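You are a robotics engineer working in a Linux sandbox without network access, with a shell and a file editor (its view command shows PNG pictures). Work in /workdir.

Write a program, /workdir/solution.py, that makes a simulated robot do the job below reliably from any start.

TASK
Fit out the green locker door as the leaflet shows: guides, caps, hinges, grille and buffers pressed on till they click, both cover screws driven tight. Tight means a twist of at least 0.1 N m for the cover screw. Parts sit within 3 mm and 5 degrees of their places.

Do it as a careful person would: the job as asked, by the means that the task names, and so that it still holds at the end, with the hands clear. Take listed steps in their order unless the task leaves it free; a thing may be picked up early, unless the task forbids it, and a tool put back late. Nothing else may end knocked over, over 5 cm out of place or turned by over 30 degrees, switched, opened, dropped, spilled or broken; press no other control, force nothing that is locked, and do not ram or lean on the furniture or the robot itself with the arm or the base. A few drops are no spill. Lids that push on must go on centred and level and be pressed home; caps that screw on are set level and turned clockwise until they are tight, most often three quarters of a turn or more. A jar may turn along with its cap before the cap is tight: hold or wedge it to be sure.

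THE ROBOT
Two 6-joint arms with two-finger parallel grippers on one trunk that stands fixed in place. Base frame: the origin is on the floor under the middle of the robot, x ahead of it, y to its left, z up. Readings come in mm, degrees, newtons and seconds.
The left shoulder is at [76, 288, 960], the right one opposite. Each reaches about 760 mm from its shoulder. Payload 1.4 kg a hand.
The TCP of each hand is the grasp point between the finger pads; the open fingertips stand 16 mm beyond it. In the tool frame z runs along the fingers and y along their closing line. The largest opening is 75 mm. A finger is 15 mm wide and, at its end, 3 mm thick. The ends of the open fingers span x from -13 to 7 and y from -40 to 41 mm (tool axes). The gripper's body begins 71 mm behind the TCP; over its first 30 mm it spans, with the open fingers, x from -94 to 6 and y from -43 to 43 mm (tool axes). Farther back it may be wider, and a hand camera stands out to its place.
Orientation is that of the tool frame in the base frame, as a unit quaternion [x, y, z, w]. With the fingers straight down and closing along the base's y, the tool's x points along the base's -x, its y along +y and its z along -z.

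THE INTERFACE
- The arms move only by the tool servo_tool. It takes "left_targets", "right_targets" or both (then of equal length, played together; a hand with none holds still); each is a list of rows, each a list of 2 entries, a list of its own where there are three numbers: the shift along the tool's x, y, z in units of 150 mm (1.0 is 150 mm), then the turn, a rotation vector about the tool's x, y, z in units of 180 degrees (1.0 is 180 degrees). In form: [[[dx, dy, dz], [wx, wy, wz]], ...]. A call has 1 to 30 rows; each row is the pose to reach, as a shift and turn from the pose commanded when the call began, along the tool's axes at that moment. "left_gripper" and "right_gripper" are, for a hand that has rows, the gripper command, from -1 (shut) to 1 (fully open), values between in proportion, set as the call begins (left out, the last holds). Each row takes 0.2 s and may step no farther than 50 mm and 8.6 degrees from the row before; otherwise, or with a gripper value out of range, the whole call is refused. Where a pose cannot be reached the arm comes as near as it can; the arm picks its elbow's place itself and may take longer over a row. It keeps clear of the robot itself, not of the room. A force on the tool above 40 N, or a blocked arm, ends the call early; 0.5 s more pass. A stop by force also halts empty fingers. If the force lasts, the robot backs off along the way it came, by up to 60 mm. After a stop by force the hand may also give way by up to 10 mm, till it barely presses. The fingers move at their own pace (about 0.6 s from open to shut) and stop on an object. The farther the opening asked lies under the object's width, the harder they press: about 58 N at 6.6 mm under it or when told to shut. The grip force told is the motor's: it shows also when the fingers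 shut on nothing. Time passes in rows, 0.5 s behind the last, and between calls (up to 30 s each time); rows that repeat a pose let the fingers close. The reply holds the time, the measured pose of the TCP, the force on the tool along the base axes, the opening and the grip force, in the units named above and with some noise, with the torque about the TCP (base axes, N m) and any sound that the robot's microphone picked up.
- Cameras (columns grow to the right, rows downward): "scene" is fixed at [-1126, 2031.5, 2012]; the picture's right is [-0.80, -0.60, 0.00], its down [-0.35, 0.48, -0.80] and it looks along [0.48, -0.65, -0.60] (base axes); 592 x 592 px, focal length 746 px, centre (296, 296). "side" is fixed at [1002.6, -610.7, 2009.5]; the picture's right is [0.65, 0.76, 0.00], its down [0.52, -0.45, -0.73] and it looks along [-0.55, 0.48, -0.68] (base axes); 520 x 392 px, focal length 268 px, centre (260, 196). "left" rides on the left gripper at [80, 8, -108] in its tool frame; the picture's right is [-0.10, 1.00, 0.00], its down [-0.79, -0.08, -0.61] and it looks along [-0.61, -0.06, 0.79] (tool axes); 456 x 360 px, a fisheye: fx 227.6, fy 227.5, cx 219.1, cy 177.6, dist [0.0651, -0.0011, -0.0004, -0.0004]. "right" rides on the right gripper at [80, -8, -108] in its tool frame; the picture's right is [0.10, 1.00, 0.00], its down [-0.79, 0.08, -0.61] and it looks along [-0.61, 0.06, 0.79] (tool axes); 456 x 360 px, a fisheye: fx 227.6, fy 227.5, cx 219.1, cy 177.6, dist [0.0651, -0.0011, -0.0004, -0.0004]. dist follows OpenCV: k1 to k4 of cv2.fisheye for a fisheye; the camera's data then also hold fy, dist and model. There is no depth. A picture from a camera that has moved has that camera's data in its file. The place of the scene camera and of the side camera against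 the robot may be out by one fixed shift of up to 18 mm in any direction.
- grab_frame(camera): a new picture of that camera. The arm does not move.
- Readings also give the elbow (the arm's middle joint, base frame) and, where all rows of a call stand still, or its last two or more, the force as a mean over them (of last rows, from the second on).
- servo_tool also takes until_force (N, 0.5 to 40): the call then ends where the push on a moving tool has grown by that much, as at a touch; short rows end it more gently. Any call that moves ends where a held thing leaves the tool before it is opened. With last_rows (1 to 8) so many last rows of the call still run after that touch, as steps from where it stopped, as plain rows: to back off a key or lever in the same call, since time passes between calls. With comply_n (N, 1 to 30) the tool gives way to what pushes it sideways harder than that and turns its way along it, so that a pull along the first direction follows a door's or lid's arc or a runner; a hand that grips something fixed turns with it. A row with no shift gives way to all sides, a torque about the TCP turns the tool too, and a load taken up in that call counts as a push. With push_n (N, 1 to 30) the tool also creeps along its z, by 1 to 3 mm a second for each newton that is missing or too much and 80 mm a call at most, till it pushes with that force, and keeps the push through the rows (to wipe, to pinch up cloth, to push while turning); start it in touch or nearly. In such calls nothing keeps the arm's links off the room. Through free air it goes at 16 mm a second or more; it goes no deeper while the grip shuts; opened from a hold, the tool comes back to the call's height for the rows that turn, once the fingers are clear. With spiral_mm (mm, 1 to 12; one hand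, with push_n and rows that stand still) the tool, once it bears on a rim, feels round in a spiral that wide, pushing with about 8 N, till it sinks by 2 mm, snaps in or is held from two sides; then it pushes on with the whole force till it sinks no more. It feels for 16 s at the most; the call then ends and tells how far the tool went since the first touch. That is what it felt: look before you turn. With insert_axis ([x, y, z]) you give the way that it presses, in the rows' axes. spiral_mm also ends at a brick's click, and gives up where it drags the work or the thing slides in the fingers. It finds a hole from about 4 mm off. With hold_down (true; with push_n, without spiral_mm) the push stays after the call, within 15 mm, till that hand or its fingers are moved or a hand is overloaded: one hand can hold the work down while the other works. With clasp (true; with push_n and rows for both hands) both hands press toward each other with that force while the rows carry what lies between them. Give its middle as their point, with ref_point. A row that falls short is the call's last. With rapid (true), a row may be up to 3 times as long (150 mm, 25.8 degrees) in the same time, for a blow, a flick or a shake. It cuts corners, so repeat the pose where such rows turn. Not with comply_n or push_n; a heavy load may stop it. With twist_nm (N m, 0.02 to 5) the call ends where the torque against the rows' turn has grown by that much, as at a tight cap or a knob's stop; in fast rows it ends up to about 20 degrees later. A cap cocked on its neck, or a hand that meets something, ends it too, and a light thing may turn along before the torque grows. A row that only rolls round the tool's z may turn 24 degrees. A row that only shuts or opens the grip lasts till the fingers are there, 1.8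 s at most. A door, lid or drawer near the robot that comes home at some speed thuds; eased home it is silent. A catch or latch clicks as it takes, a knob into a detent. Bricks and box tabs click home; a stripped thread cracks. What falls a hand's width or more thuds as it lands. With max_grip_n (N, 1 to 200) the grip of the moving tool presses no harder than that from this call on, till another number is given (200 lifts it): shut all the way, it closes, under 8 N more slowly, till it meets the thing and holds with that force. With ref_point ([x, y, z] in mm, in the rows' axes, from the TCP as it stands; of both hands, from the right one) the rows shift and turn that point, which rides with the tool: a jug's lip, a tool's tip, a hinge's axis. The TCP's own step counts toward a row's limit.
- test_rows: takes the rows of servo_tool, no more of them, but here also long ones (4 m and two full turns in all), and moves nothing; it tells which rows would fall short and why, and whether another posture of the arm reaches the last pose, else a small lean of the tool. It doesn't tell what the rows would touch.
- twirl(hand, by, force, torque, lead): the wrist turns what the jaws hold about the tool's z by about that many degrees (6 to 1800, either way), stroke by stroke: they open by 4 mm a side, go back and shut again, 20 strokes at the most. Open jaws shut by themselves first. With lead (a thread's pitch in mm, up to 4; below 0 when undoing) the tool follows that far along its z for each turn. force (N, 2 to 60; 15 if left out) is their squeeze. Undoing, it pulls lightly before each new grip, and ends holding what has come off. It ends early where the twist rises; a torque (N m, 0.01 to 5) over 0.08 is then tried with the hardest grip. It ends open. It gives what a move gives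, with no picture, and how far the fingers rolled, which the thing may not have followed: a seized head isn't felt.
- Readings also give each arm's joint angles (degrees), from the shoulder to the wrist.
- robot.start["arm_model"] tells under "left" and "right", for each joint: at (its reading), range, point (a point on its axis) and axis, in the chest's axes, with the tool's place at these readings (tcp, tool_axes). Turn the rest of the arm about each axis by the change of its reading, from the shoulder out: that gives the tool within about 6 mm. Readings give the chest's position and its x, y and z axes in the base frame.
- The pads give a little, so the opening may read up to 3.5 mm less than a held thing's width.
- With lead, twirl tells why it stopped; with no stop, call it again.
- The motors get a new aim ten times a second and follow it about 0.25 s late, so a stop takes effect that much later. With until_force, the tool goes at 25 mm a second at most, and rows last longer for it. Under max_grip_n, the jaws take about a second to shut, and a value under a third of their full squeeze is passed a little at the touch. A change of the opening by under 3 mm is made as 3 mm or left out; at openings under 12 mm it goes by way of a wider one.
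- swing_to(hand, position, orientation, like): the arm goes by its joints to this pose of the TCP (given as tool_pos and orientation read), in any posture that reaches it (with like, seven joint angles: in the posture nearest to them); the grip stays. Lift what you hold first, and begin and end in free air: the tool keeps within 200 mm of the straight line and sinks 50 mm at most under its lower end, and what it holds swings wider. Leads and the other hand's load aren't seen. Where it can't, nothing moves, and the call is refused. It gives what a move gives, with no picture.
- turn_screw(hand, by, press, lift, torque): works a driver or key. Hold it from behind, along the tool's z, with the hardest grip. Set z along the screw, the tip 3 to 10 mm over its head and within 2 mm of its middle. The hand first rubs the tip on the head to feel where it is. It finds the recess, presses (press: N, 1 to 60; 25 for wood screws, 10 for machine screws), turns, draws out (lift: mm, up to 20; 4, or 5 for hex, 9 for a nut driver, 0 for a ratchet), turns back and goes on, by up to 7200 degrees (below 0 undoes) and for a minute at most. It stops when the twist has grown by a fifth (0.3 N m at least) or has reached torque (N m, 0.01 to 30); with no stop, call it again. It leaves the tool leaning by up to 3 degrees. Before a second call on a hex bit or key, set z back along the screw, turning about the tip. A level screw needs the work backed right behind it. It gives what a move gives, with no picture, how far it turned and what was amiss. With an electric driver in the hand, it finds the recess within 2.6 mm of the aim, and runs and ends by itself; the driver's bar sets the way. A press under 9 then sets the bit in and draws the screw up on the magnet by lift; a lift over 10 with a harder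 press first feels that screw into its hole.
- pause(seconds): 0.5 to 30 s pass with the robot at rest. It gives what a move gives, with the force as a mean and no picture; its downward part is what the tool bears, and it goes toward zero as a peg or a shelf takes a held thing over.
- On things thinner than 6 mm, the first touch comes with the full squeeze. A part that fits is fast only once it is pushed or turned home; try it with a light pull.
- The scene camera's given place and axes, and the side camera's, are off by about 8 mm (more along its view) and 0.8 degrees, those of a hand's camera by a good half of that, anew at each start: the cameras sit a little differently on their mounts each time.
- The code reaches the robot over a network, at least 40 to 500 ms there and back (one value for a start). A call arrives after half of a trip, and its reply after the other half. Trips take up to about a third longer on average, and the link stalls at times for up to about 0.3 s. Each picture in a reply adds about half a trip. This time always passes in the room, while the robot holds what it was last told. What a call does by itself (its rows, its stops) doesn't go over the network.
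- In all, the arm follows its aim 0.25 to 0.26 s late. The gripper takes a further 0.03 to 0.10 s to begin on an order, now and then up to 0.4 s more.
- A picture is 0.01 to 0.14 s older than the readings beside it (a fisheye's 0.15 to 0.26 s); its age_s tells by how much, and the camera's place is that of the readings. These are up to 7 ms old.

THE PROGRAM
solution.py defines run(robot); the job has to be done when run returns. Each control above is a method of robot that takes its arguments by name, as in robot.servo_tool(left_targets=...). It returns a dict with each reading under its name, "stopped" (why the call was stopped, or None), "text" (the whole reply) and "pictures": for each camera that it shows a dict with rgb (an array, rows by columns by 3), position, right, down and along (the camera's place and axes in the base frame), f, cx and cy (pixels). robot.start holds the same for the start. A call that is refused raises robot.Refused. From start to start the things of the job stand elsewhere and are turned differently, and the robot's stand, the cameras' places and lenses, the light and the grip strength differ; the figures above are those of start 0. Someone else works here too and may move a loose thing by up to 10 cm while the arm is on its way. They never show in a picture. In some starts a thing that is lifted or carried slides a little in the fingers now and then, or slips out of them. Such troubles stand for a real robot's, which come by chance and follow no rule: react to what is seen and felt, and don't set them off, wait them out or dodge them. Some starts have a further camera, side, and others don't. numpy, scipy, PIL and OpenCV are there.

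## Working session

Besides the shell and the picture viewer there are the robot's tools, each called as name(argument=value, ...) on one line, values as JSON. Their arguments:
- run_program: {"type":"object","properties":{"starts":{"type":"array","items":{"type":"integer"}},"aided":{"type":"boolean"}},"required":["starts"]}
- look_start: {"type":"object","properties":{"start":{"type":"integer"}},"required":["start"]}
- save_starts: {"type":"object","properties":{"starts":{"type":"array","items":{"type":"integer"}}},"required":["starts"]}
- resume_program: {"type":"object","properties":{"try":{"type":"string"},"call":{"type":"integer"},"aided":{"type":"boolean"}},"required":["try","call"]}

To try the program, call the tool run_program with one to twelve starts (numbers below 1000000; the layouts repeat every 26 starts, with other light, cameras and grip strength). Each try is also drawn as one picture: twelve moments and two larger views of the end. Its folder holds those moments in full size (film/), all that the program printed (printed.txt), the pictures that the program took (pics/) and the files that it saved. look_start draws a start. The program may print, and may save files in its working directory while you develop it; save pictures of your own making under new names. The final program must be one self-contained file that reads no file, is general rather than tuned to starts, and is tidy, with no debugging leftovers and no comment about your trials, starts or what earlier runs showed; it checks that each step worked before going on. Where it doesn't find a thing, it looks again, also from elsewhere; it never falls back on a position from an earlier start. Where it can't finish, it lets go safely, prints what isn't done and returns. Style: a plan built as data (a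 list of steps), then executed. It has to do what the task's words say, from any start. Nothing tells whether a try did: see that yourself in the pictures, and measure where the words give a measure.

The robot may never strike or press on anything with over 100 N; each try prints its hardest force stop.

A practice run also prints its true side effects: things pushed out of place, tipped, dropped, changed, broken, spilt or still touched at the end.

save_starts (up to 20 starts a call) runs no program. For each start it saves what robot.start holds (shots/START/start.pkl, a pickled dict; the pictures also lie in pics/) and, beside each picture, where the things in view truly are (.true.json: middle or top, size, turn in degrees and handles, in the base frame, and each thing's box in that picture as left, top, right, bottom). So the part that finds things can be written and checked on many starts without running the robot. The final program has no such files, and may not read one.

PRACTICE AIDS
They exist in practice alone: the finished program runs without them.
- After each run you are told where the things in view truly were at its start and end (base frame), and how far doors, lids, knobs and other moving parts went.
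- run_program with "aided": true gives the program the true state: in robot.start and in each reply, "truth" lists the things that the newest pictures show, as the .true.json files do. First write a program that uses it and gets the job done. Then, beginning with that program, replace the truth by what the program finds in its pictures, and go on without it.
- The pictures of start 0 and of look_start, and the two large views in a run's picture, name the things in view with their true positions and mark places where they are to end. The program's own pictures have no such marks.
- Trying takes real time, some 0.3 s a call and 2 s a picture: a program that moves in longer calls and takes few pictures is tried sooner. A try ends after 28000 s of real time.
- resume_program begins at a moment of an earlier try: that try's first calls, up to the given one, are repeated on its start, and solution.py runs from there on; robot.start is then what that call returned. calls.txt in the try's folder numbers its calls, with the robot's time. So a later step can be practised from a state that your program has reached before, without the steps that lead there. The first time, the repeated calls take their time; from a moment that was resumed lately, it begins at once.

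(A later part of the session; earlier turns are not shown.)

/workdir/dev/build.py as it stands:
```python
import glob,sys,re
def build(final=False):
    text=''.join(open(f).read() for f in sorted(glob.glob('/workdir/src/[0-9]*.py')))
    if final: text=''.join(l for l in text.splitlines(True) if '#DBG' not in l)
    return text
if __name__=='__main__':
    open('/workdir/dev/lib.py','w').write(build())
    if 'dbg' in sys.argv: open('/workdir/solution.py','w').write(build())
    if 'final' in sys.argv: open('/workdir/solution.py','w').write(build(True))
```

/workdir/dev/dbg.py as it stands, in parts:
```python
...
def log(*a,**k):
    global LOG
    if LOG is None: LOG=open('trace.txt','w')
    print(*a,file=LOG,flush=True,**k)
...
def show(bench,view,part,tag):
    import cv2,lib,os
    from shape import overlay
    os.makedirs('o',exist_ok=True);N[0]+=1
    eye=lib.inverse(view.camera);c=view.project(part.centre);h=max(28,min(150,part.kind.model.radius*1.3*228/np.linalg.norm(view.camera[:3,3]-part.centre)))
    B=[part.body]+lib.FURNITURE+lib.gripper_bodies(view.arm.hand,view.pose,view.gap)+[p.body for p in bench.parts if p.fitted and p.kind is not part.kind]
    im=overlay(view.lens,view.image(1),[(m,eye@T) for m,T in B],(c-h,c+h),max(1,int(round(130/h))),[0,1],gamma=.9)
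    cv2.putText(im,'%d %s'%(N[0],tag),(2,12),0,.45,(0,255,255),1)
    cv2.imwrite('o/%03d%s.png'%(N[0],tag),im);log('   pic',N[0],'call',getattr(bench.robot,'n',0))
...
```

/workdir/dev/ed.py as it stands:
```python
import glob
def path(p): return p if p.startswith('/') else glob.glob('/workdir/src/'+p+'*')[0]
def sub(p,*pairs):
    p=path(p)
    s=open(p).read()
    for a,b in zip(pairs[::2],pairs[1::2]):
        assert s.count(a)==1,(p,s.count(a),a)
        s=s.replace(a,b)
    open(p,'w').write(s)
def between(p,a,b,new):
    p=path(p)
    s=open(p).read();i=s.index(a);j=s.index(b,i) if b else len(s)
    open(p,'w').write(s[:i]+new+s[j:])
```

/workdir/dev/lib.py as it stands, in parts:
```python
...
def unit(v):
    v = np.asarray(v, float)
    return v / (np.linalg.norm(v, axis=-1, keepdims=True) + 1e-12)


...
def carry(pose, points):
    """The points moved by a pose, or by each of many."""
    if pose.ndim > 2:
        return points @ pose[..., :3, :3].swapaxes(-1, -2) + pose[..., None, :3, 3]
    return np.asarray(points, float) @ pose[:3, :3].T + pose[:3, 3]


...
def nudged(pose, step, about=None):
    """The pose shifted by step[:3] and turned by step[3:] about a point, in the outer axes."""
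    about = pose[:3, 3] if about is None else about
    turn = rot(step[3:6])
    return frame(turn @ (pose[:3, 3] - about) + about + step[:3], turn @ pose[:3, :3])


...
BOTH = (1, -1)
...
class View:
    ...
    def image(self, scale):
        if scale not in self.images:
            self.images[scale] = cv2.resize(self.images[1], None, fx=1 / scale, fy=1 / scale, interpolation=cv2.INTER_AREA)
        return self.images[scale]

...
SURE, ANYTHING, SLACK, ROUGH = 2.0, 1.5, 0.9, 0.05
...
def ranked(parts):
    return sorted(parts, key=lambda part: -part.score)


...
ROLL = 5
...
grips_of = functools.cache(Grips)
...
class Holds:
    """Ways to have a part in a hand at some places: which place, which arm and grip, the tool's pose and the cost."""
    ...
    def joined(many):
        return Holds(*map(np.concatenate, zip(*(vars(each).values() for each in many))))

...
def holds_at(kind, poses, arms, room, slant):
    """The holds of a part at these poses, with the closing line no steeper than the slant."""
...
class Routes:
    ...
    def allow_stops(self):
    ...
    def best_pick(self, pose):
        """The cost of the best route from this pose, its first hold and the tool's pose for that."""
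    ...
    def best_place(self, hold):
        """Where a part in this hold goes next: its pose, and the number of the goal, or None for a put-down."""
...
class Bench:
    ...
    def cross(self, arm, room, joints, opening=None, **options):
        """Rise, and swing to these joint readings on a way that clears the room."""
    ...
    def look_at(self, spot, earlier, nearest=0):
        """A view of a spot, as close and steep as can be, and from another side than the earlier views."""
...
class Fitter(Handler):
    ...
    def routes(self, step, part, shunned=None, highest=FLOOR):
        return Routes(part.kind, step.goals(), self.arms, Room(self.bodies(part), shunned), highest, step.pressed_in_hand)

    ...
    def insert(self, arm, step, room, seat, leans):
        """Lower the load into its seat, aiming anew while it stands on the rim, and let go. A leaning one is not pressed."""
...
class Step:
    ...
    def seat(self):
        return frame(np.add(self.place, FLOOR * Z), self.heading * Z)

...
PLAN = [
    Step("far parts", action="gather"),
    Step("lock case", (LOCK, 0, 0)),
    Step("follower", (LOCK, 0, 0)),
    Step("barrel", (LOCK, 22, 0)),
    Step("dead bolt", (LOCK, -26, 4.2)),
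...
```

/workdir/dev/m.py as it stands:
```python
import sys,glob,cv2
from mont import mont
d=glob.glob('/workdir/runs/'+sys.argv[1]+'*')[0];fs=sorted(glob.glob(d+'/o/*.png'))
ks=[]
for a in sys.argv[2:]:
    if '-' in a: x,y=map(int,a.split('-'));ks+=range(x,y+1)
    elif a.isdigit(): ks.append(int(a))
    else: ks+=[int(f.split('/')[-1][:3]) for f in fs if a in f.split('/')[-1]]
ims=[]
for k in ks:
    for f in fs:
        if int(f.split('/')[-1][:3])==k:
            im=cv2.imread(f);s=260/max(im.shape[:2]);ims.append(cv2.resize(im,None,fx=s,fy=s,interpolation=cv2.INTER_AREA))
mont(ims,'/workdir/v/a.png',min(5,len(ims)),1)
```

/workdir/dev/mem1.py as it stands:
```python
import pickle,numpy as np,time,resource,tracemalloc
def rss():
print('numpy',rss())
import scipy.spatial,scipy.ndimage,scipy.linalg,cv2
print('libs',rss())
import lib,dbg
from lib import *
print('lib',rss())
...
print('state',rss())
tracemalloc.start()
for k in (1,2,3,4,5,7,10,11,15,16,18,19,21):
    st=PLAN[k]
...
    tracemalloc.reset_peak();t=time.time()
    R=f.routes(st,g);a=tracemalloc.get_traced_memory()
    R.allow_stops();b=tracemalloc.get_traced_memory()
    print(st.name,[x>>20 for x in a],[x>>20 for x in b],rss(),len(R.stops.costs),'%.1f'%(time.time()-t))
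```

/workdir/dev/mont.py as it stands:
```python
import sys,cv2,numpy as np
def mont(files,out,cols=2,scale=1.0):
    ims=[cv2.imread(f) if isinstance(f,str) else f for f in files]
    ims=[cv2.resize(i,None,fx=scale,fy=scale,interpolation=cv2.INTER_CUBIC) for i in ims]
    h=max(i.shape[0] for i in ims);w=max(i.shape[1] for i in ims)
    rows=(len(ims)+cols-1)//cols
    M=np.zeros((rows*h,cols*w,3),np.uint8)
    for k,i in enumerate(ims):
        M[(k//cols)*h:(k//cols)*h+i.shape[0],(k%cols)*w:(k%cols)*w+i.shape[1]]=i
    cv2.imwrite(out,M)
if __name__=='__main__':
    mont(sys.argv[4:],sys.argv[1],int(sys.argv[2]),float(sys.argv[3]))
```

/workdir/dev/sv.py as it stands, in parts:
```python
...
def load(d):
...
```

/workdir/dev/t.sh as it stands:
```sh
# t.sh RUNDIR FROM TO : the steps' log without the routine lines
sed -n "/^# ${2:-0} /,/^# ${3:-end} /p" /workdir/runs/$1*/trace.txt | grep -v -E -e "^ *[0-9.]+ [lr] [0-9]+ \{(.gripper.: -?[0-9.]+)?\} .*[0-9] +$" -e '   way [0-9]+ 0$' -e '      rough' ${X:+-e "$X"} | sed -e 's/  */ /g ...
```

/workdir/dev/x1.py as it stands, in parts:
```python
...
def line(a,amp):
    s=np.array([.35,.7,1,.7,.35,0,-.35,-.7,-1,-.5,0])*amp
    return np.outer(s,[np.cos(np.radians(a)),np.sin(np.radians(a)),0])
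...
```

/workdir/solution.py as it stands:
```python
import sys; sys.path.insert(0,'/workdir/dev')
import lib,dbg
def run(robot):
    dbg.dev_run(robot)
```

```bash
cd /workdir; cat src/30_vision.py; grep -n 'class Relief' -A45 src/10_geometry.py; head -30 src/10_geometry.py
```

```text
# ---------------------------------------------------------------- pictures

TILE, RIM, SLOTS = 8, 2, 12


class Lens:
    """A fisheye lens, with tables of its rays."""

    def __init__(self, picture):
        self.focal = np.array([picture["f"], picture["fy"]])
        self.centre = np.array([picture["cx"], picture["cy"]])
        self.bend = np.array(picture["dist"])
        self.size = np.array(picture["rgb"].shape[1::-1])
        self.tables = {}

    def stretch(self, angle):
        square = angle * angle
        return 1 + square * (self.bend[0] + square * (self.bend[1] + square * (self.bend[2] + square * self.bend[3])))

    def project(self, points):
        side = np.hypot(points[..., 0], points[..., 1]) + 1e-9
        angle = np.minimum(np.arctan2(side, points[..., 2]), 1.75)
        return self.centre + self.focal * points[..., :2] * (angle * self.stretch(angle) / side)[..., None]

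    def rays(self, pixels):
        plane = (pixels - self.centre) / self.focal
        radius = angle = np.hypot(plane[..., 0], plane[..., 1]) + 1e-9
        for _ in range(8):
            angle = radius / self.stretch(angle)
        return np.concatenate([plane * (np.sin(angle) / radius)[..., None], np.cos(angle)[..., None]], -1)

    def table(self, scale, fine):
        """Rays of fine x fine samples in each pixel of the picture shrunk by scale, with a rim around it."""
        if (scale, fine) not in self.tables:
            cols, rows = np.meshgrid(*[np.arange((n // scale + 2 * RIM) * fine) for n in self.size])
            stagger = (np.stack([rows % 2, 1 - cols % 2], -1) - 0.5) * 0.5 * (fine > 1)
            pixels = ((np.stack([cols, rows], -1) + 0.5 + stagger) / fine - RIM) * scale - 0.5
            self.tables[scale, fine] = np.moveaxis(self.rays(pixels), -1, 0).astype(np.float32).copy()
        return self.tables[scale, fine]


@functools.lru_cache
def blur_matrices(fine, blur):
    """Weights that take a tile's samples, and the borders between them, to its pixels."""
    places = (np.arange((TILE + 2 * RIM) * fine) + 0.5) / fine - RIM - 0.5
    weights = [np.exp(-0.5 * ((np.arange(TILE)[:, None] - at) / blur) ** 2) for at in (places, places[:-1] + 0.5 / fine)]
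    return [(w / w.sum(1, keepdims=True)).astype(np.float32) for w in weights]


@dataclass
class Marks:
    """Edges of a body found in a picture: each point shows at this distance along its direction."""
    points: np.ndarray
    directions: np.ndarray
    distances: np.ndarray
    spreads: np.ndarray

    def errors(self, lens, body_in_camera):
        pixels = lens.project(carry(body_in_camera, self.points))
        return ((pixels * self.directions).sum(1) - self.distances) / self.spreads


NO_MARKS = Marks(np.zeros((0, 3)), np.zeros((0, 2)), np.zeros(0), np.zeros(0))


class Drawing:
    """Bodies, as (model, pose in the camera's frame), ray-cast into a window of a picture."""

    def __init__(self, lens, bodies, window=None, scale=1, fine=1):
        self.lens, self.bodies, self.scale, self.fine = lens, bodies, scale, fine
        size = lens.size // scale
        low, high = (np.zeros(2), size) if window is None else np.asarray(window) / scale
        corner = np.clip(low // TILE, 0, size // TILE - 1).astype(int)
        self.low, self.tiles = corner * TILE, np.clip(np.ceil(high / TILE) - corner, 1, size // TILE - corner).astype(int)
        (u0, v0), (u1, v1) = self.low * fine, (self.low + self.tiles * TILE + 2 * RIM) * fine
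        self.rays = lens.table(scale, fine)[:, v0:v1, u0:u1]
        self.nearness = np.full(self.rays.shape[1:], 1e-5, np.float32)
        self.label = np.zeros(self.rays.shape[1:], np.int32)
        owners, groups, self.paints = [[-1]], [[0]], ["void"]
        for index, (model, pose) in enumerate(bodies):
            first = len(self.paints)
            if self.cast(model, pose, first):
                owners.append(np.full(len(model.paints), index))
                groups.append(model.groups + first)
                self.paints += model.paints
        self.owner, self.group = np.concatenate(owners), np.concatenate(groups)

    def cast(self, model, pose, first):
        pixels = self.lens.project(carry(pose, model.outline))
        samples = ((pixels + 0.5) / self.scale + RIM - self.low) * self.fine
        limit = self.label.shape[::-1]
        lows = np.clip(np.minimum.reduceat(samples, model.starts) - 2 * self.fine, 0, limit).astype(int)
        highs = np.clip(np.maximum.reduceat(samples, model.starts) + 2 * self.fine + 1, 0, limit).astype(int)
        shown = np.flatnonzero((highs > lows).all(1))
        eye = -pose[:3, :3].T @ pose[:3, 3]

        def crossing(piece, rays):
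            """Inverse distances at which the rays enter and leave the piece's planes."""
            gaps = piece.reach - piece.normals @ eye
            slopes = (piece.normals @ pose[:3, :3].T / np.where(gaps == 0, 1e-6, gaps)[:, None]).astype(np.float32)
            return slopes[gaps < 0] @ rays, slopes[gaps >= 0] @ rays, gaps < 0

        for index in shown:
            solid = model.solids[index]
            area = np.s_[lows[index, 1]:highs[index, 1], lows[index, 0]:highs[index, 0]]
            rays = self.rays[(slice(None), *area)].reshape(3, -1)
            enter, leave, front = crossing(solid, rays)
            if not front.any():
                continue
            near, far = enter.min(0), np.maximum(leave.max(0), self.nearness[area].ravel())
            hit = np.flatnonzero(near > far)
            near, far = near[hit], far[hit]
            label = model.labels[id(solid), id(solid)][front][enter[:, hit].argmin(0)]
            bores = [(hole, *crossing(hole, rays[:, hit])) for hole in solid.holes]
            for hole, enter, leave, front in bores + bores[-2::-1]:
                out = leave.max(0)
                inside = np.flatnonzero((near > out) & (near < enter.min(0, initial=np.inf)))
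                near[inside] = out[inside]
                label[inside] = model.labels[id(solid), id(hole)][~front][leave[:, inside].argmax(0)]
            keep = near > far
            where = np.divmod(hit[keep], highs[index, 0] - lows[index, 0])
            self.nearness[area][where], self.label[area][where] = near[keep], label[keep] + first
        return len(shown) > 0

    @property
    def area(self):
        """The pixels of the picture that are drawn."""
        return np.s_[self.low[1]:self.low[1] + self.tiles[1] * TILE, self.low[0]:self.low[0] + self.tiles[0] * TILE]

    def inner(self, samples):
        """An array of samples without its rim."""
        rim = RIM * self.fine
        return samples[rim:rim + self.tiles[1] * TILE * self.fine, rim:rim + self.tiles[0] * TILE * self.fine]

    def by_tile(self, values):
        return values.reshape(self.tiles[1], -1, self.tiles[0], len(values) // self.tiles[1]).mean((1, 3))

    def cut(self, array, chosen, shrink=(0, 0)):
        """The chosen tiles of an array of samples, with their rims."""
        side, step = (TILE + 2 * RIM) * self.fine, TILE * self.fine
        windows = np.lib.stride_tricks.sliding_window_view(array, (side - shrink[0], side - shrink[1]), (0, 1))
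        return windows[chosen[0] * step, chosen[1] * step]

    def borders(self, members):
        """Where edges of these bodies run between neighbouring samples, across and down, and how near they are."""
        owner, group = self.owner[self.label], self.group[self.label]
        wanted = np.zeros(len(self.bodies) + 1, bool)
        wanted[list(members)] = True
        slack = 1 + 4 * self.scale / self.fine / self.lens.focal[0]
        found = []
        for a, b in ((np.s_[:, :-1], np.s_[:, 1:]), (np.s_[:-1], np.s_[1:])):
            first, second = self.nearness[a], self.nearness[b]
            on_top = np.where(owner[a] > owner[b], first * slack > second, first > second * slack)
            mine = (group[a] != group[b]) & wanted[np.where(on_top, owner[a], owner[b])]
            found.append(mine * np.maximum(first, second))
        return found

    def paint(self, image, chosen, blur, loose=0.7):
        """Fit a colour to each face in each chosen tile. Gives what the edge finder and the scores need."""
        labels = self.cut(self.label, chosen)
        count = len(labels)
        present = np.flatnonzero(np.bincount(labels.ravel()))
        rank = np.zeros(present[-1] + 1, int)
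        rank[present] = np.arange(len(present))
        keys = rank[labels] + len(present) * np.arange(count)[:, None, None]
        shares = np.bincount(keys.ravel(), minlength=count * len(present)).reshape(count, -1)
        slots = min(SLOTS, (shares > 0).sum(1).max())
        order = np.argsort(-shares, 1)
        slot = np.minimum(np.argsort(order, 1), slots - 1).ravel()[keys]
        faces = order[:, :slots]
        soften = blur_matrices(self.fine, blur)[0]
        masks = (slot[:, None] == np.arange(slots)[:, None, None]).astype(np.float32)
        cover = (soften @ masks @ soften.T).reshape(count, slots, -1)
        windows = np.lib.stride_tricks.sliding_window_view(image, (TILE, TILE), (0, 1))
        seen = windows[self.low[1] + chosen[0] * TILE, self.low[0] + chosen[1] * TILE].reshape(count, 3, -1).swapaxes(1, 2)
        gram, sums = cover @ cover.swapaxes(1, 2), cover @ seen
        total = np.bincount((faces[:, :, None] * len(present) + faces[:, None]).ravel(), gram.ravel(), len(present) ** 2)
        total = total.reshape(len(present), -1) + 1e-3 * np.eye(len(present))
        for family, pull in ((self.group[present], 0.8), (np.array(self.paints)[present], 0.3)):
            same = family[:, None] == family
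            total += pull * (np.eye(len(present)) - same / same.sum(1))
        pooled = np.zeros((len(present), 3))
        np.add.at(pooled, faces, sums)
        typical = np.linalg.solve(total, pooled)
        solver = np.linalg.inv(gram + loose * np.eye(slots)).astype(np.float32)
        colours = solver @ (sums + loose * typical[faces]).astype(np.float32)
        return slot, present[faces], cover, solver, colours, seen - cover.swapaxes(1, 2) @ colours

    def misfit(self, image, chosen):
        """For each chosen tile, the log of what is left unexplained when every face takes its own colour."""
        return np.log((self.paint(image, chosen, 0.8)[-1] ** 2).mean((1, 2)) + 4)

    def marks(self, image, members, blur=0.75, most=400):
        """Where the edges of these bodies really lie, as points in the frame of the first of them."""
        across, down = self.borders(members)
        rim, step = RIM * self.fine, TILE * self.fine
        near = np.maximum(self.inner(across), self.inner(down))
        rows, cols = np.nonzero(near)
        tile = rows // step * self.tiles[0] + cols // step
        counts = np.bincount(tile, minlength=self.tiles.prod())
        picked = np.flatnonzero(counts >= 3 * self.fine)
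        if not len(picked):
            return NO_MARKS
        picked = picked[np.argsort(-counts[picked] * (1 + picked * 0.618 % 1), kind="stable")[:most]]
        chosen = np.divmod(picked, self.tiles[0])
        spots = self.rays[:, rows + rim, cols + rim] / near[rows, cols]
        spots = np.stack([np.bincount(tile, axis, len(counts))[picked] for axis in spots], 1) / counts[picked, None]

        slot, _, cover, solver, colours, error = self.paint(image, chosen, blur)
        drawn = np.moveaxis(colours[np.arange(len(picked))[:, None, None], slot], -1, 1)
        soften, between = blur_matrices(self.fine, blur)
        slopes = np.stack([soften @ (np.diff(drawn, axis=3) * (self.cut(across, chosen, (0, 1)) > 0)[:, None]) @ between.T,
                           between @ (np.diff(drawn, axis=2) * (self.cut(down, chosen, (1, 0)) > 0)[:, None]) @ soften.T], 1)
        slopes = -self.fine * slopes.reshape(len(picked), 6, -1)
        free = slopes - (slopes @ cover.swapaxes(1, 2)) @ solver @ cover
        slopes, free = slopes.reshape(len(picked), 2, -1), free.reshape(len(picked), 2, -1)
        error = error.swapaxes(1, 2).reshape(len(picked), -1)
        strength, directions = np.linalg.eigh((slopes @ free.swapaxes(1, 2)).astype(float))
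        strength = np.maximum(strength, 1e-3)
        directions = directions.swapaxes(1, 2)
        shifts = (directions @ (slopes @ error[..., None]))[..., 0] / strength
        noise = np.maximum((error ** 2).sum(1) - (strength * shifts ** 2).sum(1), 0) / error.shape[1] + 3
        spreads = np.sqrt(8 * noise[:, None] / np.maximum(strength - 0.08 * strength[:, 1:], 1e-3) + 0.15 ** 2)
        tiles, ways = np.nonzero(spreads < 1.0)
        directions, spots = directions[tiles, ways], spots[tiles]
        distances = (self.lens.project(spots) * directions).sum(1) + self.scale * np.clip(1.2 * shifts[tiles, ways], -2.5, 2.5)
        return Marks(carry(inverse(self.bodies[members[0]][1]), spots), directions, distances, self.scale * spreads[tiles, ways])
225:class Relief:
226-    """The heights of some bodies, seen from above, over a level ground."""
227-
228-    def __init__(self, bodies, low, high, ground, cell=1.0):
229-        self.low, self.cell = np.array(low, float), cell
230-        self.heights = np.full(np.ceil((high - self.low) / cell).astype(int) + 1, ground, np.float32)
231-        for body in bodies:
232-            self.add(*body)
233-
234-    def add(self, model, pose):
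235-        for solid in model.solids:
236-            self.add_solid(solid, pose)
237-
238-    def add_solid(self, solid, pose):
239-        spots = (carry(pose, solid.corners)[:, :2] - self.low) / self.cell
240-        (i0, j0), (i1, j1) = np.clip([spots.min(0), spots.max(0) + 2], 0, self.heights.shape).astype(int)
241-        xs, ys = self.low[0] + np.arange(i0, i1)[:, None] * self.cell, self.low[1] + np.arange(j0, j1) * self.cell
242-        top, bottom = np.full((2, i1 - i0, j1 - j0), [[[np.inf]], [[-np.inf]]])
243-        for normal, reach in zip(solid.normals @ pose[:3, :3].T, solid.reach):
244-            level = (reach + normal @ pose[:3, 3] - normal[0] * xs - normal[1] * ys) / (normal[2] or 1e-9)
245-            top, bottom = (np.minimum(top, level), bottom) if normal[2] >= 0 else (top, np.maximum(bottom, level))
246-        area = self.heights[i0:i1, j0:j1]
247-        np.maximum(area, np.where(top > bottom, top, -np.inf), out=area)
248-
249-    def grown(self, margin):
250-        """The same with everything wider by a margin."""
251-        other, size = copy.copy(self), 2 * round(margin / self.cell) + 1
252-        other.heights = cv2.dilate(self.heights, cv2.getStructuringElement(cv2.MORPH_ELLIPSE, (size, size)))
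253-        return other
254-
255-    def at(self, points):
256-        spots = [np.clip((points[..., k] - self.low[k]) / self.cell + 0.5, 0, self.heights.shape[k] - 1).astype(np.int32) for k in (0, 1)]
257-        return self.heights[spots[0], spots[1]]
258-
259-    def clearance(self, points):
260-        """How far each set of points could sink."""
261-        return (points[..., 2] - self.at(points)).min(-1)
import contextlib
import copy
import functools
import itertools
from dataclasses import dataclass
from typing import NamedTuple

import cv2
import numpy as np
from scipy.linalg import block_diag
from scipy.ndimage import map_coordinates
from scipy.sparse.csgraph import connected_components
from scipy.spatial import ConvexHull
from scipy.spatial.transform import Rotation

HANDS = ("left", "right")
SIDE = {"left": 1, "right": -1}
X, Y, Z = np.eye(3)


# ---------------------------------------------------------------- geometry

def first(items):
    return items[0]


def unit(v):
    v = np.asarray(v, float)
    return v / (np.linalg.norm(v, axis=-1, keepdims=True) + 1e-12)
```

```bash
cd /workdir; X='look|eased|height|^    [a-z ]* \[|way|rough|host|size' W=130 sh dev/t.sh 046_start98 0 23 | grep -E '^# |MISHAP' | cut -c1-110 | head -90
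```

```text
# 0 gather far parts call 70 real 330 cpu 84
 MISHAP the push cap does not lie as it did
# 1 fit lock case call 169 real 822 cpu 145
# 2 fit follower call 203 real 882 cpu 150
# 3 fit barrel call 229 real 920 cpu 153
 MISHAP the barrel does not lie as it did
# 4 fit dead bolt call 358 real 1207 cpu 182
# 5 fit rod guide call 406 real 1275 cpu 192
# 6 fit rod guide call 466 real 1381 cpu 209
# 7 fit latch rod call 515 real 1452 cpu 222
# 8 fit latch rod call 544 real 1491 cpu 226
# 9 square follower call 567 real 1528 cpu 229 p53 p54
# 10 fit lock cover call 573 real 1536 cpu 230
# 11 fit cover screw call 602 real 1577 cpu 234
 MISHAP the cover screw sits badly in the fingers
# 12 fit cover screw call 714 real 1760 cpu 253
 MISHAP the cover screw does not lie as it did
 MISHAP the cover screw sits badly in the fingers
 MISHAP the cover screw sits badly in the fingers
 MISHAP the cover screw does not lie as it did
 MISHAP the cover screw sits badly in the fingers
# 13 drive cover screw call 963 real 2071 cpu 325
# 14 drive cover screw call 1093 real 2315 cpu 329
# 15 fit grille call 1230 real 2517 cpu 332
# 16 fit hinge call 1302 real 2594 cpu 345
# 17 fit hinge call 1360 real 2652 cpu 354
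# 18 fit stiffener call 1399 real 2694 cpu 356
# 19 fit push cap call 1438 real 2754 cpu 359
 MISHAP the push cap does not lie as it did
 MISHAP the push cap did not find its seat
 MISHAP the push cap did not find its seat
 MISHAP the push cap did not find its seat
 MISHAP the push cap does not lie as it did
 MISHAP the push cap did not find its seat
# FAILED Traceback (most recent call last):
# end real 3558 cpu 417
```

```bash
cd /workdir; X='look|eased|height|^    [a-z ]* \[|way|rough|host|size' W=150 sh dev/t.sh 046_start98 18 20 | head -50
```

```text
# 18 fit stiffener call 1399 real 2694 cpu 356
 fetch 0.6 [-162.1 0.7 4.2] l p0 pad2 pitch40 sl0
 recheck True 462/1.59/1.38 [-0.4 -3. 0.2 -0. 0. -0. ] 278/0.94/0.62 p109
 deliver 0 [22. -0. 2.8]
 inhand False 670/1.74/1.19 [-0.2 1.2 -0.4 0. 0.1 -0.1] 697/1.74/1.50 [-0.2 3.4 -0. -0. 0.2 -0.1] p110
2972.2 l 10 {5.0} [21. 3.8 31.1] F [8.3 -1.6 6.8] g25.7 
2974.6 l 8 {9.0} [21. 3.6 30.1] F [0. 0.3 10.8] g25.7 
2976.2 l 4 {1.0} [21. 3.3 30.7] F [-14.1 3.9 -1. ] g25.7 
 inhand True 599/1.68/0.14 [0.8 0.2 0.4 0.9 -2.5 0.7] 715/1.72/1.32 [-2.3 -0.2 -2.3 2.6 1.6 0.3] p111
2985.9 l 10 {5.0} [23. 4.4 30.6] F [3.8 -0.7 8.7] g25.7 
2988.3 l 8 {9.0} [23.5 4.3 29.6] F [-11.1 4.3 9.9] g25.7 
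2989.9 l 4 {1.0} [23.5 4.3 30.5] F [-5. 0.9 2.4] g25.7 
 inspect True False 416/1.74/0.93 [-0.1 -0.5 0.6 -0.3 0.2 0.2] 437/1.73/1.07 [0.2 -0.8 2.4 -0. 0.8 0.1] p112
# 19 fit push cap call 1438 real 2754 cpu 359
 fetch 2.1 [134.1 -202.1 9.7] r p0 pad2 pitch45 sl0
 recheck False -20/-1.89/0.04 [-0.2 0.3 -0. 0. -0. -0. ] -23/-1.83/-0.03 p113
 MISHAP the push cap does not lie as it did
found push cap [124. -244. 9.] 152/1.33/1.90 True
 fetch 2.1 [123.6 -244.1 9.4] r p0 pad2 pitch40 sl0
 recheck True 48/1.30/2.03 [0.3 -0. 0. -0. 0. -0. ] p114
 deliver None [-159.7 -48.5 0. ]
 inhand False 22/1.07/1.15 [-0.9 -0. 0.2 -0.1 1.9 0.1] 23/1.03/1.23 [-3.5 -0.1 0.9 -0.1 3.9 -0.2] p115
 fetch 0.3 [-159.1 -48.8 8.8] l p0 pad2 pitch4 sl0
 recheck True 41/1.21/2.13 [-0.5 -0.2 -0. 0. 0. -0. ] p116
 deliver 0 [22. 141.8 4.8]
 inhand False 21/1.09/1.21 [0.3 -0.6 -0. -0.5 0.4 -0.5] 18/1.13/0.66 [0.4 -6.4 0.5 -15.7 0.6 -0.7] p117
3111.6 l 10 {5.0} [21.8 141.6 38.5] F [-1.7 1.4 7.5] g14.9 
3113.2 l 4 {1.0} [21.7 141.7 39.1] F [-12.1 2.5 1.8] g14.9 
 inhand False 20/1.10/1.13 [0. -1.4 0. -3.3 -0.1 -0.3] 20/1.08/1.13 [-0. -3.8 3. -3.5 -0.1 -1.2] p118
3125.0 l 10 {5.0} [20.2 139.7 38.6] F [8.6 -1.2 8.3] g14.9 
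3126.6 l 4 {1.0} [20.7 139.6 39.4] F [-9.8 1.9 3.4] g14.9 
 inhand False 16/0.97/0.84 [-0.2 0.5 0.2 1.6 0.5 0. ] 16/0.97/0.82 [-0.3 -1.1 2.4 2.8 0.6 0.2] p119
3138.4 l 10 {5.0} [22.7 137.1 38.8] F [-3.4 -0.1 7.3] g14.9 
3155.4 l 10 {8.0, spiral_mm: 8} [24.9 141.1 38.1] F [-11.1 -2.3 10.5] g14.9 the left tool went since the first touch: [0.3, 0.8, 0.1]
3157.1 l 4 {1.0} [26.3 142.5 39.7] F [-6.4 -2. 3.8] g14.9 
 inhand False 18/1.14/0.94 [-0. 0. 0.3 0.2 -0.1 -0.3] 18/1.14/0.94 [-0.1 -8. 4.6 -27.5 -1.1 0.2] p120
3167.8 l 10 {5.0} [22.5 140.8 40.2] F [8.5 -0.1 9.4] g14.9 
3169.4 l 4 {1.0} [22.4 140.8 40.4] F [-5.6 2.8 3. ] g14.9 
 inhand False 20/1.02/1.18 [-0.2 0.3 0.1 0.8 0.2 -0.3] 18/0.98/0.99 [-0.1 -1.7 1.3 -9.8 -0.6 -0.6] p121
3181.7 l 10 {5.0} [21.8 137.6 39.7] F [6.4 -1.5 7.6] g14.9 
3198.8 l 10 {8.0, spiral_mm: 8} [23.1 141.4 38.9] F [-11.2 -0.7 11. ] g14.9 the left tool went since the first touch: [0.7, 0.8, 0.3]
3200.4 l 4 {1.0} [24.9 144. 40.4] F [-9.3 -0.5 3.4] g14.9 
 inhand False 23/1.10/1.45 [0.2 -0.4 0.2 -0.8 -0.2 -0.2] 22/1.08/1.32 [-0. -3.3 3.2 -2.7 -0. -0.1] p122
3211.3 l 10 {5.0} [21.9 136.2 39. ] F [4. -0.2 8.6] g14.9 
3213.0 l 4 {1.0} [21.8 136.1 39.1] F [-7.7 2.1 3.9] g14.9 
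 inhand False 16/1.06/0.83 [-0.3 0.2 0.2 1.6 0.4 -0.4] 18/1.09/0.90 [0.5 -5.3 3.4 -5.3 -1.8 -0.9] p123
3223.7 l 10 {5.0} [21.7 139.1 38.9] F [-12.2 2.5 4.6] g14.9 
3225.3 l 4 {1.0} [21.8 139. 39.1] F [0.9 0.2 5. ] g14.9 
 MISHAP the push cap did not find its seat
```

```bash
cd /workdir/dev; python m.py 046_start98 110-112 20 x; grep -n 'pic 11[0-2] ' ../runs/046_start98/trace.txt; awk '/^# 18 /{p=1} /^# 19 /{p=0} p' ../runs/046_start98/trace.txt | grep -E 'height|eased'
```

```text
2285:   pic 110 call 1413
2309:   pic 111 call 1428
2328:   pic 112 call 1438
   eased [-0.2  0.1 -0.5  0.1  0.1 -0.1] 
   eased [-0.3 -0.2  0.   0.1  0.4  0.1] 
  height [-1.4 -1.1  7.6 -0.3  0.6  0.1]
  height [-1.4 -1.1  7.6 -0.3  0.6  0.1]
  height [-1.4 -1.1  7.6 -0.3  0.6  0.1]
  height [-1.4 -1.4  6.6 -0.4  0.7  0.1]
  height [-1.4 -1.4  6.6 -0.4  0.7  0.1]
  height [-1.  -1.   7.4 -0.5  0.6  0.1]
   eased [ 0.2 -0.6  1.   2.9  1.1 -0.3] 
  height [-1.3 -0.8  4.7  2.3  1.  -0.5]
  height [-1.3 -0.8  4.7  2.3  1.  -0.5]
  height [-1.3 -0.8  4.7  2.3  1.  -0.5]
  height [-0.8 -0.9  3.7  2.2  1.2 -0.5]
  height [-0.8 -0.9  3.7  2.2  1.2 -0.5]
  height [-0.8 -1.4  5.4  1.9  1.1 -0.5]
```

View /workdir/v/a.png

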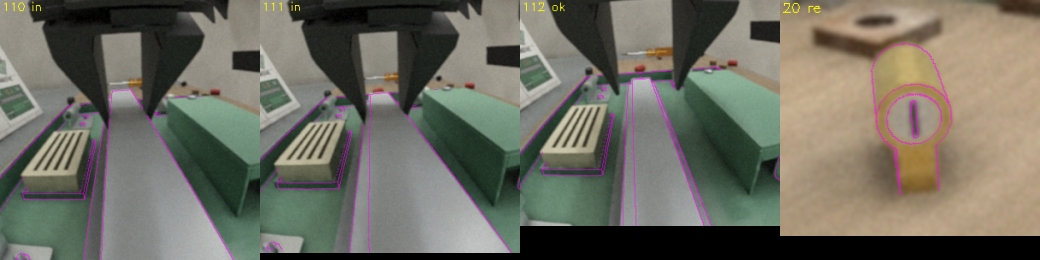

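```bash
cd /workdir/dev; cat > /tmp/e2.py <<'EOF'
from ed import sub, between
sub('66','''    """The holds of a part at these poses, with the closing line no steeper than the slant."""
    grips, poses = grips_of(kind), np.reshape(poses, (-1, 1, 4, 4))
''','''    """The holds of a part at these poses, with the closing line no steeper than the slant."""
    grips, poses = grips_of(kind), np.reshape(poses, (-1, 1, 4, 4))
    batch = max(1, 400000 // (len(kind.symmetry) * len(grips.poses)))
    if len(poses) > batch:
        return Holds.joined([holds_at(kind, poses[k:k + batch], arms, room, slant, k) for k in range(0, len(poses), batch)])
''','def holds_at(kind, poses, arms, room, slant):','def holds_at(kind, poses, arms, room, slant, counted=0):',
'return Holds(rows[chosen] // len','return Holds(counted + rows[chosen] // len')
between('66','''        picks = holds_at(kind, poses, self.arms, self.room, 37 if''','''    def best_pick''','''        stops = self.stops = holds_at(kind, poses, self.arms, self.room, 37 if kind.name == "hinge" else 12)
        steady, direct = np.array(steadiness), self.to_go
        tipping = {tilt: np.where(steady / 2 > abs(tilt) * ROLL * (1 + (steady < 15)), (1.5 + 10 * abs(tilt)) / steady, np.inf) for tilt in range(-3, 4)}
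        for _ in range(5):
            onward = cheapest(stops.places, stops.costs + self.to_go[stops.holds], len(poses))
            self.drops = {tilt: self.LEG + cost + onward for tilt, cost in tipping.items()}
            self.to_go = np.min([direct] + [cheapest(stops.holds, stops.costs + costs[stops.places], self.size)[rolled(np.arange(self.size), tilt)]
                                            for tilt, costs in self.drops.items()], 0)
        self.rests = np.reshape(poses, (-1, 4, 4)), onward

''')
sub('66','''        offers = [(each.costs[k], each, k) for each in (self.ends, self.stops) if each is not None
                  for k in np.flatnonzero(each.holds == hold)]
''','''        offers = [(self.ends.costs[k], self.ends, k) for k in np.flatnonzero(self.ends.holds == hold)]
        offers += [(self.stops.costs[k] + costs[self.stops.places[k]], self.stops, k)
                   for tilt, costs in self.drops.items() for k in np.flatnonzero(self.stops.holds == rolled(hold, tilt))]
''','''        self.goals, self.stops, self.spots, self.rests = [pose for pose, _ in goals], None, [], None
        self.ends = holds_at(kind, self.goals, arms, room, 45)
''','''        self.stops, self.spots, self.drops, self.rests = None, [], {}, None
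        self.ends = holds_at(kind, [pose for pose, _ in goals], arms, room, 45)
''','''def cheapest(keys''','''def rolled(holds, steps):
    """The holds that are turned by so many steps about the closing line."""
    return holds + (holds + steps) % (360 // ROLL) - holds % (360 // ROLL)


def cheapest(keys''','''    def allow_stops(self):
''','''    def allow_stops(self):
        """Let the routes take in put-downs, in which the part may be let go with a tilt that it will lose."""
''')
# pictures
sub('60','''self.images = {1: picture["rgb"].astype(np.float32)}''','''self.rgb = np.asarray(picture["rgb"], np.uint8)''','''        if scale not in self.images:
            self.images[scale] = cv2.resize(self.images[1], None, fx=1 / scale, fy=1 / scale, interpolation=cv2.INTER_AREA)
        return self.images[scale]
''','''        return self.rgb if scale == 1 else cv2.resize(self.rgb.astype(np.float32), None, fx=1 / scale, fy=1 / scale, interpolation=cv2.INTER_AREA)
''','cv2.blur(view.image(1) + 8, (3, 3))','cv2.blur(view.rgb + np.float32(8), (3, 3))')
sub('64','''        self.logs = np.log(view.image(1) + 12)
        self.tones = np.dstack([self.logs[..., 0] - self.logs[..., 1], self.logs[..., 2] - self.logs[..., 1], self.logs.mean(-1)])
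''','''        logs = cv2.LUT(view.rgb, LOGS)
        self.tones = np.dstack([logs[..., 0] - logs[..., 1], logs[..., 2] - logs[..., 1], logs.mean(-1)])
''','image = 60 * self.logs','image = cv2.LUT(self.view.rgb, 60 * LOGS)','np.log(view.image(1).sum(-1) + 30)','np.log(view.rgb.sum(-1) + 30)',
'SURE, ANYTHING, SLACK, ROUGH = 2.0, 1.5, 0.9, 0.05\n','SURE, ANYTHING, SLACK, ROUGH = 2.0, 1.5, 0.9, 0.05\nLOGS = np.log(np.arange(256, dtype=np.float32) + 12)\n')
# feet
sub('25','pinches=(), give=0.8):','pinches=(), give=0.8, feet=()):','''        self.faint = ''','''        self.feet = np.array(feet or [self.centre])
        self.faint = ''','''abs(y) / 80) for y in (0, 25, -25)]),''','''abs(y) / 80) for y in (0, 25, -25)],
         feet=[(0, 142 * s, 2) for s in BOTH]),''','''where it can be pinched and how far it gives there."""''','''where it can be pinched and how far it gives there.

    A long one has feet that can come down one without the other."""''')
sub('76','''    """How far the load's centre is above where it would be in the seat."""''','''    """How far the load is above where it would be in the seat."""''',
'arm.load.part.kind.centre)[2]\n','arm.load.part.kind.feet)[:, 2].max()\n',
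'''        for _ in range(3):
            evidence = [self.evidence(view, part) for view in views]
''','''        ends = carry(seat, kind.feet) if len(kind.feet) > 1 else []
        views += [view for end in ends for view in self.look_at(end, [])]
        for _ in range(3):
            evidence = [self.evidence(view, part) for view in views]
''','''            free = ranked(refined''','''            starts += [nudged(seat, np.r_[0, 0, 0, 3 * unit(np.cross(Z, end - seat[:3, 3]))], end) for end in ends]
            free = ranked(refined''')
EOF
PYTHONPATH=. python /tmp/e2.py; sed -i 's/view.image(1),/view.image(1).astype(np.float32),/' dbg.py; python build.py; sed -i 's/len(R.stops.costs)/len(R.stops.costs),"%.3f"%R.best_pick(g.pose)[0]/' mem1.py; python mem1.py; grep -n 'images\|\.logs' lib.py; grep -n 'unit(np.cross' -B1 lib.py | cut -c1-170
```

```text
numpy ('28532 kB', '28532 kB')
libs ('79952 kB', '79952 kB')
lib ('138824 kB', '196776 kB')
state ('138896 kB', '196776 kB')
lock case [16, 23] [19, 53] ('172724 kB', '196776 kB') 27717 1.062 1.5
follower [17, 46] [31, 83] ('185536 kB', '206544 kB') 160719 0.908 4.0
barrel [17, 55] [47, 103] ('210852 kB', '229068 kB') 349149 0.325 9.6
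dead bolt [18, 67] [36, 71] ('194684 kB', '229068 kB') 210007 0.321 5.5
rod guide [18, 57] [54, 110] ('227140 kB', '237264 kB') 422892 2.316 10.5
latch rod [19, 78] [20, 78] ('180804 kB', '237264 kB') 4625 4.234 0.9
lock cover [19, 39] [20, 39] ('180804 kB', '237264 kB') 6302 0.008 0.5
cover screw [20, 50] [32, 50] ('192344 kB', '237264 kB') 134156 2.083 4.4
grille [20, 61] [55, 131] ('240148 kB', '261700 kB') 399264 1.064 7.5
hinge [21, 79] [38, 80] ('215200 kB', '261700 kB') 196639 0.424 5.4
stiffener [21, 59] [22, 59] ('215200 kB', '261700 kB') 2022 0.309 0.6
push cap [21, 57] [32, 57] ('215200 kB', '261700 kB') 117991 1.097 3.7
buffer [22, 67] [44, 67] ('215208 kB', '261700 kB') 255683 5.057 6.7
2532-            starts += [shifted(seat, (x, 0, 3)) for x in (-6, 6) if step.framed and not arm.clicked]
2533:            starts += [nudged(seat, np.r_[0, 0, 0, 3 * unit(np.cross(Z, end - seat[:3, 3]))], end) for end in ends]
```

```bash
cd /workdir/dev; cat build.py; mkdir -p /tmp/old && cat ../src_042/*.py > /tmp/old/lib_body.py; head -c 300 lib.py; cat > mem2.py <<'EOF'
import pickle,numpy as np,time,sys
sys.path.insert(0,sys.argv[1])
import lib,dbg
from lib import *
f,k,n=pickle.load(open('/workdir/runs/046_start93/state05.pkl','rb'))
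for k in (5,11,19,21):
    st=PLAN[k]
    g=[p for p in f.parts if p.kind.name==st.name][0]
    R=f.routes(st,g);c,h,T=R.best_pick(g.pose);P,goal=R.best_place(h)
    print(lib.__file__,st.name,'%.3f'%c,h,goal,P[:3,3],P[2,:3])
EOF
(echo 'from dbg import *'; cat /tmp/old/lib_body.py) > /tmp/old/lib.py; python mem2.py /tmp/old; python mem2.py .
```

```text
import glob,sys,re
def build(final=False):
    text=''.join(open(f).read() for f in sorted(glob.glob('/workdir/src/[0-9]*.py')))
    if final: text=''.join(l for l in text.splitlines(True) if '#DBG' not in l)
    return text
if __name__=='__main__':
    open('/workdir/dev/lib.py','w').write(build())
    if 'dbg' in sys.argv: open('/workdir/solution.py','w').write(build())
    if 'final' in sys.argv: open('/workdir/solution.py','w').write(build(True))
import contextlib
import copy
import functools
import itertools
from dataclasses import dataclass
from typing import NamedTuple

import cv2
import numpy as np
from scipy.linalg import block_diag
from scipy.ndimage import map_coordinates
from scipy.sparse.csgraph import connected_components
from scip/tmp/old/lib.py rod guide 2.316 1105 None [-143.7  311.5   -0. ] [0. 0. 1.]
/tmp/old/lib.py cover screw 2.083 331 0 [-55.   68.   28.4] [ 0. -0.  1.]
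/tmp/old/lib.py push cap 1.097 1903 0 [ 22.  141.8   4.8] [0. 0. 1.]
/tmp/old/lib.py buffer 5.057 2823 None [-128.8 -393.6    7.1] [0. 1. 0.]
/workdir/dev/lib.py rod guide 2.316 1105 None [-143.7  311.5   -0. ] [0. 0. 1.]
/workdir/dev/lib.py cover screw 2.083 331 0 [-55.   68.   28.4] [ 0. -0.  1.]
/workdir/dev/lib.py push cap 1.097 1903 0 [ 22.  141.8   4.8] [0. 0. 1.]
/workdir/dev/lib.py buffer 5.057 2823 None [-128.8 -393.6    7.1] [0. 1. 0.]
```

```bash
cd /workdir; X='look|eased|height|^    [a-z ]* \[|way|rough|host|size|push_n|\{[0-9]' W=140 sh dev/t.sh 046_start98 11 13 | head -70
```

```text
# 11 fit cover screw call 602 real 1577 cpu 234
 fetch inf [-208.8 -244.4 -7.3] 
 recheck True 14/0.26/1.13 [-0.2 -0. -0. 0. -0. 0.2] 7/0.31/0.54 p58
 deliver None None
 any place 1.7
 inhand True 2/-0.54/0.56 [-1. -1.3 -0.2 -0.9 0. 0.3] 6/0.27/0.61 [0.6 1.1 2.9 31. -17.7 -0.4] p59
1343.0 r 21 {} [-85.2 -251.5 23.4] F [-9.1 -4.6 3. ] g17.4 right hand out of reach, approached as far as the arm can: row 18 (row 18: joint 
1353.8 r 9 {} [-84.1 -250.6 30.6] F [5.1 2. -2.8] g34.4 right hand out of reach, approached as far as the arm can: row 4 (row 4: joint 4 at 
1355.3 r 8 {} [-85.3 -251. 37.5] F [-1.5 -0.4 -2.6] g34.4 right hand out of reach, approached as far as the arm can: row 3 (row 3: joint 4 a
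1356.4 r 6 {} [-87.4 -251.5 38.9] F [10.5 4.5 -3.9] g34.4 right hand out of reach, approached as far as the arm can: row 1 (row 1: joint 4 a
 fetch 1.9 [-87.8 -252.4 4.7] l p0 pad4 pitch52 sl0
 recheck True 12/0.55/1.03 [-0.9 -1.3 -0.1 -0.2 0.1 -0.8] 9/0.20/0.84 p60
 deliver 0 [-55. 68. 28.4]
 inhand False 9/1.15/1.29 [-0.1 -0.4 0.1 0.5 -0.2 -0. ] 9/1.17/1.30 [2.3 3.9 1.8 14.9 -8.4 0.1] p61
 MISHAP the cover screw sits badly in the fingers
 deliver None None
 any place 0.6
 inhand False 10/1.34/1.36 [-0. -0. -0.1 0. 0.1 -0.4] 10/1.34/1.35 [0.1 -0.2 -0.4 -0.7 -0.4 -1.1] p62
 fetch 0.5 [-139.8 367.4 10.7] l p0 pad2 pitch-29 sl0
 recheck True 21/0.97/1.79 [1.8 -1.4 -0. 0.3 -0.3 0.3] 7/0.35/0.55 p63
 deliver 0 [-55. 68. 28.4]
 inhand True 6/0.32/0.78 [1.2 1.5 -0.5 2.1 -2.1 0.3] 10/1.23/1.17 [-5.9 -5.9 3. -24.2 24.5 -0.1] p64
 inhand False 6/1.05/0.77 [0. 0.1 0.1 0.2 -0.2 0.2] 7/1.05/0.83 [1.3 1.1 3.2 3.9 -4.1 -0.4] p65
 inhand False 8/1.21/0.98 [-0. 0. -0. 0.1 -0.1 -0.4] 8/1.12/1.00 [-2.9 -2.9 0.9 -9.6 9.4 0. ] p66
 inspect True False 11/0.90/0.87 [-0.1 -0.1 0. 0.1 -0. 0. ] 12/0.89/0.90 [0.1 -0. 4.2 1.1 0.3 0. ] p67
# 12 fit cover screw call 714 real 1760 cpu 253
found cover screw [-148. -255. 5.] 48/0.41/1.03 True
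 fetch inf [-148.3 -255.1 4.7] 
 recheck True 16/0.55/1.13 [-0.3 0.3 0. -0.3 -0. -1.7] p68
 deliver None None
 any place 2.0
 inhand False 9/0.55/0.69 [0.2 0.5 -0.3 -1.6 1.7 -2.3] 9/0.43/0.67 [-0.4 -1.8 -0.3 -20.2 5.5 -0.4] p69
 fetch 2.0 [-147.8 -336.9 4.6] r p0 pad4 pitch54 sl0
 recheck False 3/-0.25/0.45 [-0.4 -0.3 -0.1 -0. 0. -0.2] p70
 MISHAP the cover screw does not lie as it did
found cover screw [-148. -338. 5.] 70/0.25/1.34 True
 fetch 2.9 [-147.9 -337.9 4.7] r p0 pad4 pitch54 sl0
 recheck True 8/0.01/0.79 [-1.2 0.8 -0.1 0.1 -0. 0.3] p71
 deliver 0 [-55. -68. 28.4]
 inhand False 7/1.16/0.74 [0.3 -0.1 -0.2 0.6 0.6 0.1] 6/1.16/0.73 [-0.1 0.3 -1. 1.9 1.8 -0.1] p72
 MISHAP the cover screw sits badly in the fingers
 deliver None None
 any place 0.6
 inhand False 10/1.33/1.19 [-0. -0. 0.1 -0.1 0.1 -0.1] 11/1.37/1.04 [3. 3. 0.9 9.9 -9.8 0.1] p73
 fetch 0.6 [-148.6 -337.6 10.7] r p0 pad2 pitch-25 sl0
 recheck True 15/0.85/1.14 [-1. -1.7 -0.1 -0.3 -0.3 0.3] p74
 deliver 0 [-55. -68. 28.4]
 inhand True 1/-0.49/0.50 [0.4 0.9 -0.7 -0.8 -0.6 -0. ] 3/0.15/0.92 [2.4 -8.5 2.9 -35. -9.5 -0.2] p75
 inhand False 4/0.91/0.59 [0. 0.1 0.1 -0. -0. -0.1] 4/0.90/0.61 [-0. -0.4 1.4 -1.9 -0.4 0. ] p76
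 inhand True 3/0.93/0.35 [0. -0. 0. 0.1 0. -0.1] 5/0.91/0.51 [2.8 -10.2 4.3 -37.7 -9.9 -0. ] p77
 MISHAP the cover screw sits badly in the fingers
 deliver None None
 any place 2.4
 inhand True 4/0.32/0.56 [-0.4 -0.2 0.1 -0.2 -1.8 -0.1] 6/1.25/0.82 [-6.2 -0.2 -8.3 -0.5 34.9 0.2] p78
 fetch 2.0 [-87.3 -252.4 4.6] r p0 pad4 pitch54 sl0
 recheck False 2/-0.30/0.33 [-2.3 -1. -0.2 0.1 -0. 0.5] p79
 MISHAP the cover screw does not lie as it did
found cover screw [-91. -252. 5.] 63/0.27/1.11 True
 fetch 2.8 [-91.2 -252.2 4.7] r p0 pad4 pitch54 sl0
 recheck True 5/-0.23/0.56 [-0.2 0.1 -0. 0.1 0. 0.4] p80
 deliver 0 [-55. -68. 28.4]
 inhand False 4/1.01/0.49 [-0.3 -0.2 -0.2 -0.4 -0.3 0.4] 5/0.86/0.42 [-1.5 4.5 -0.4 15.6 3.8 0.6] p81
 MISHAP the cover screw sits badly in the fingers
 deliver None None
 any place 0.7
 inhand False 10/1.42/1.37 [0. -0. -0.1 -0.2 0.1 0.1] 10/1.46/1.38 [-0.2 -0.7 -0.1 -2.5 0.8 0.6] p82
 fetch 0.5 [-86.7 -251. 10.6] r p0 pad2 pitch32 sl0
 recheck True 8/0.23/0.55 [2.5 1.1 0.2 0. 0. 0. ] p83
 deliver 0 [-55. -68. 28.4]
```

```bash
cd /workdir/dev; python m.py 046_start98 59-66,72-79 8 x
```

```text
Traceback (most recent call last):
  File "/workdir/dev/m.py", line 6, in <module>
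    if '-' in a: x,y=map(int,a.split('-'));ks+=range(x,y+1)
                 ^^^
ValueError: invalid literal for int() with base 10: '66,72'
```

View /workdir/v/a.png

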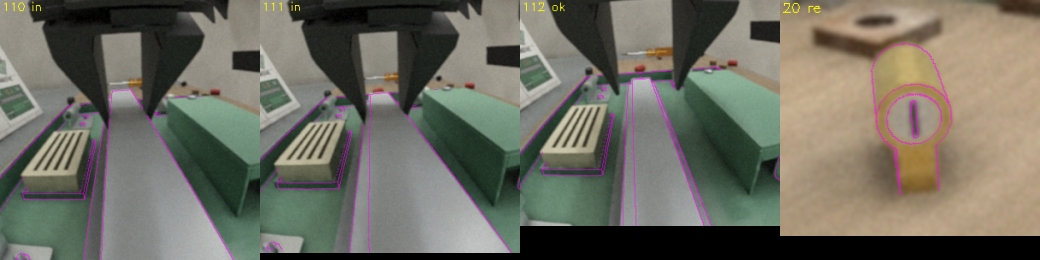

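```bash
cd /workdir/dev; python m.py 046_start98 61-66 72-79 x
```

```text
(no output)
```

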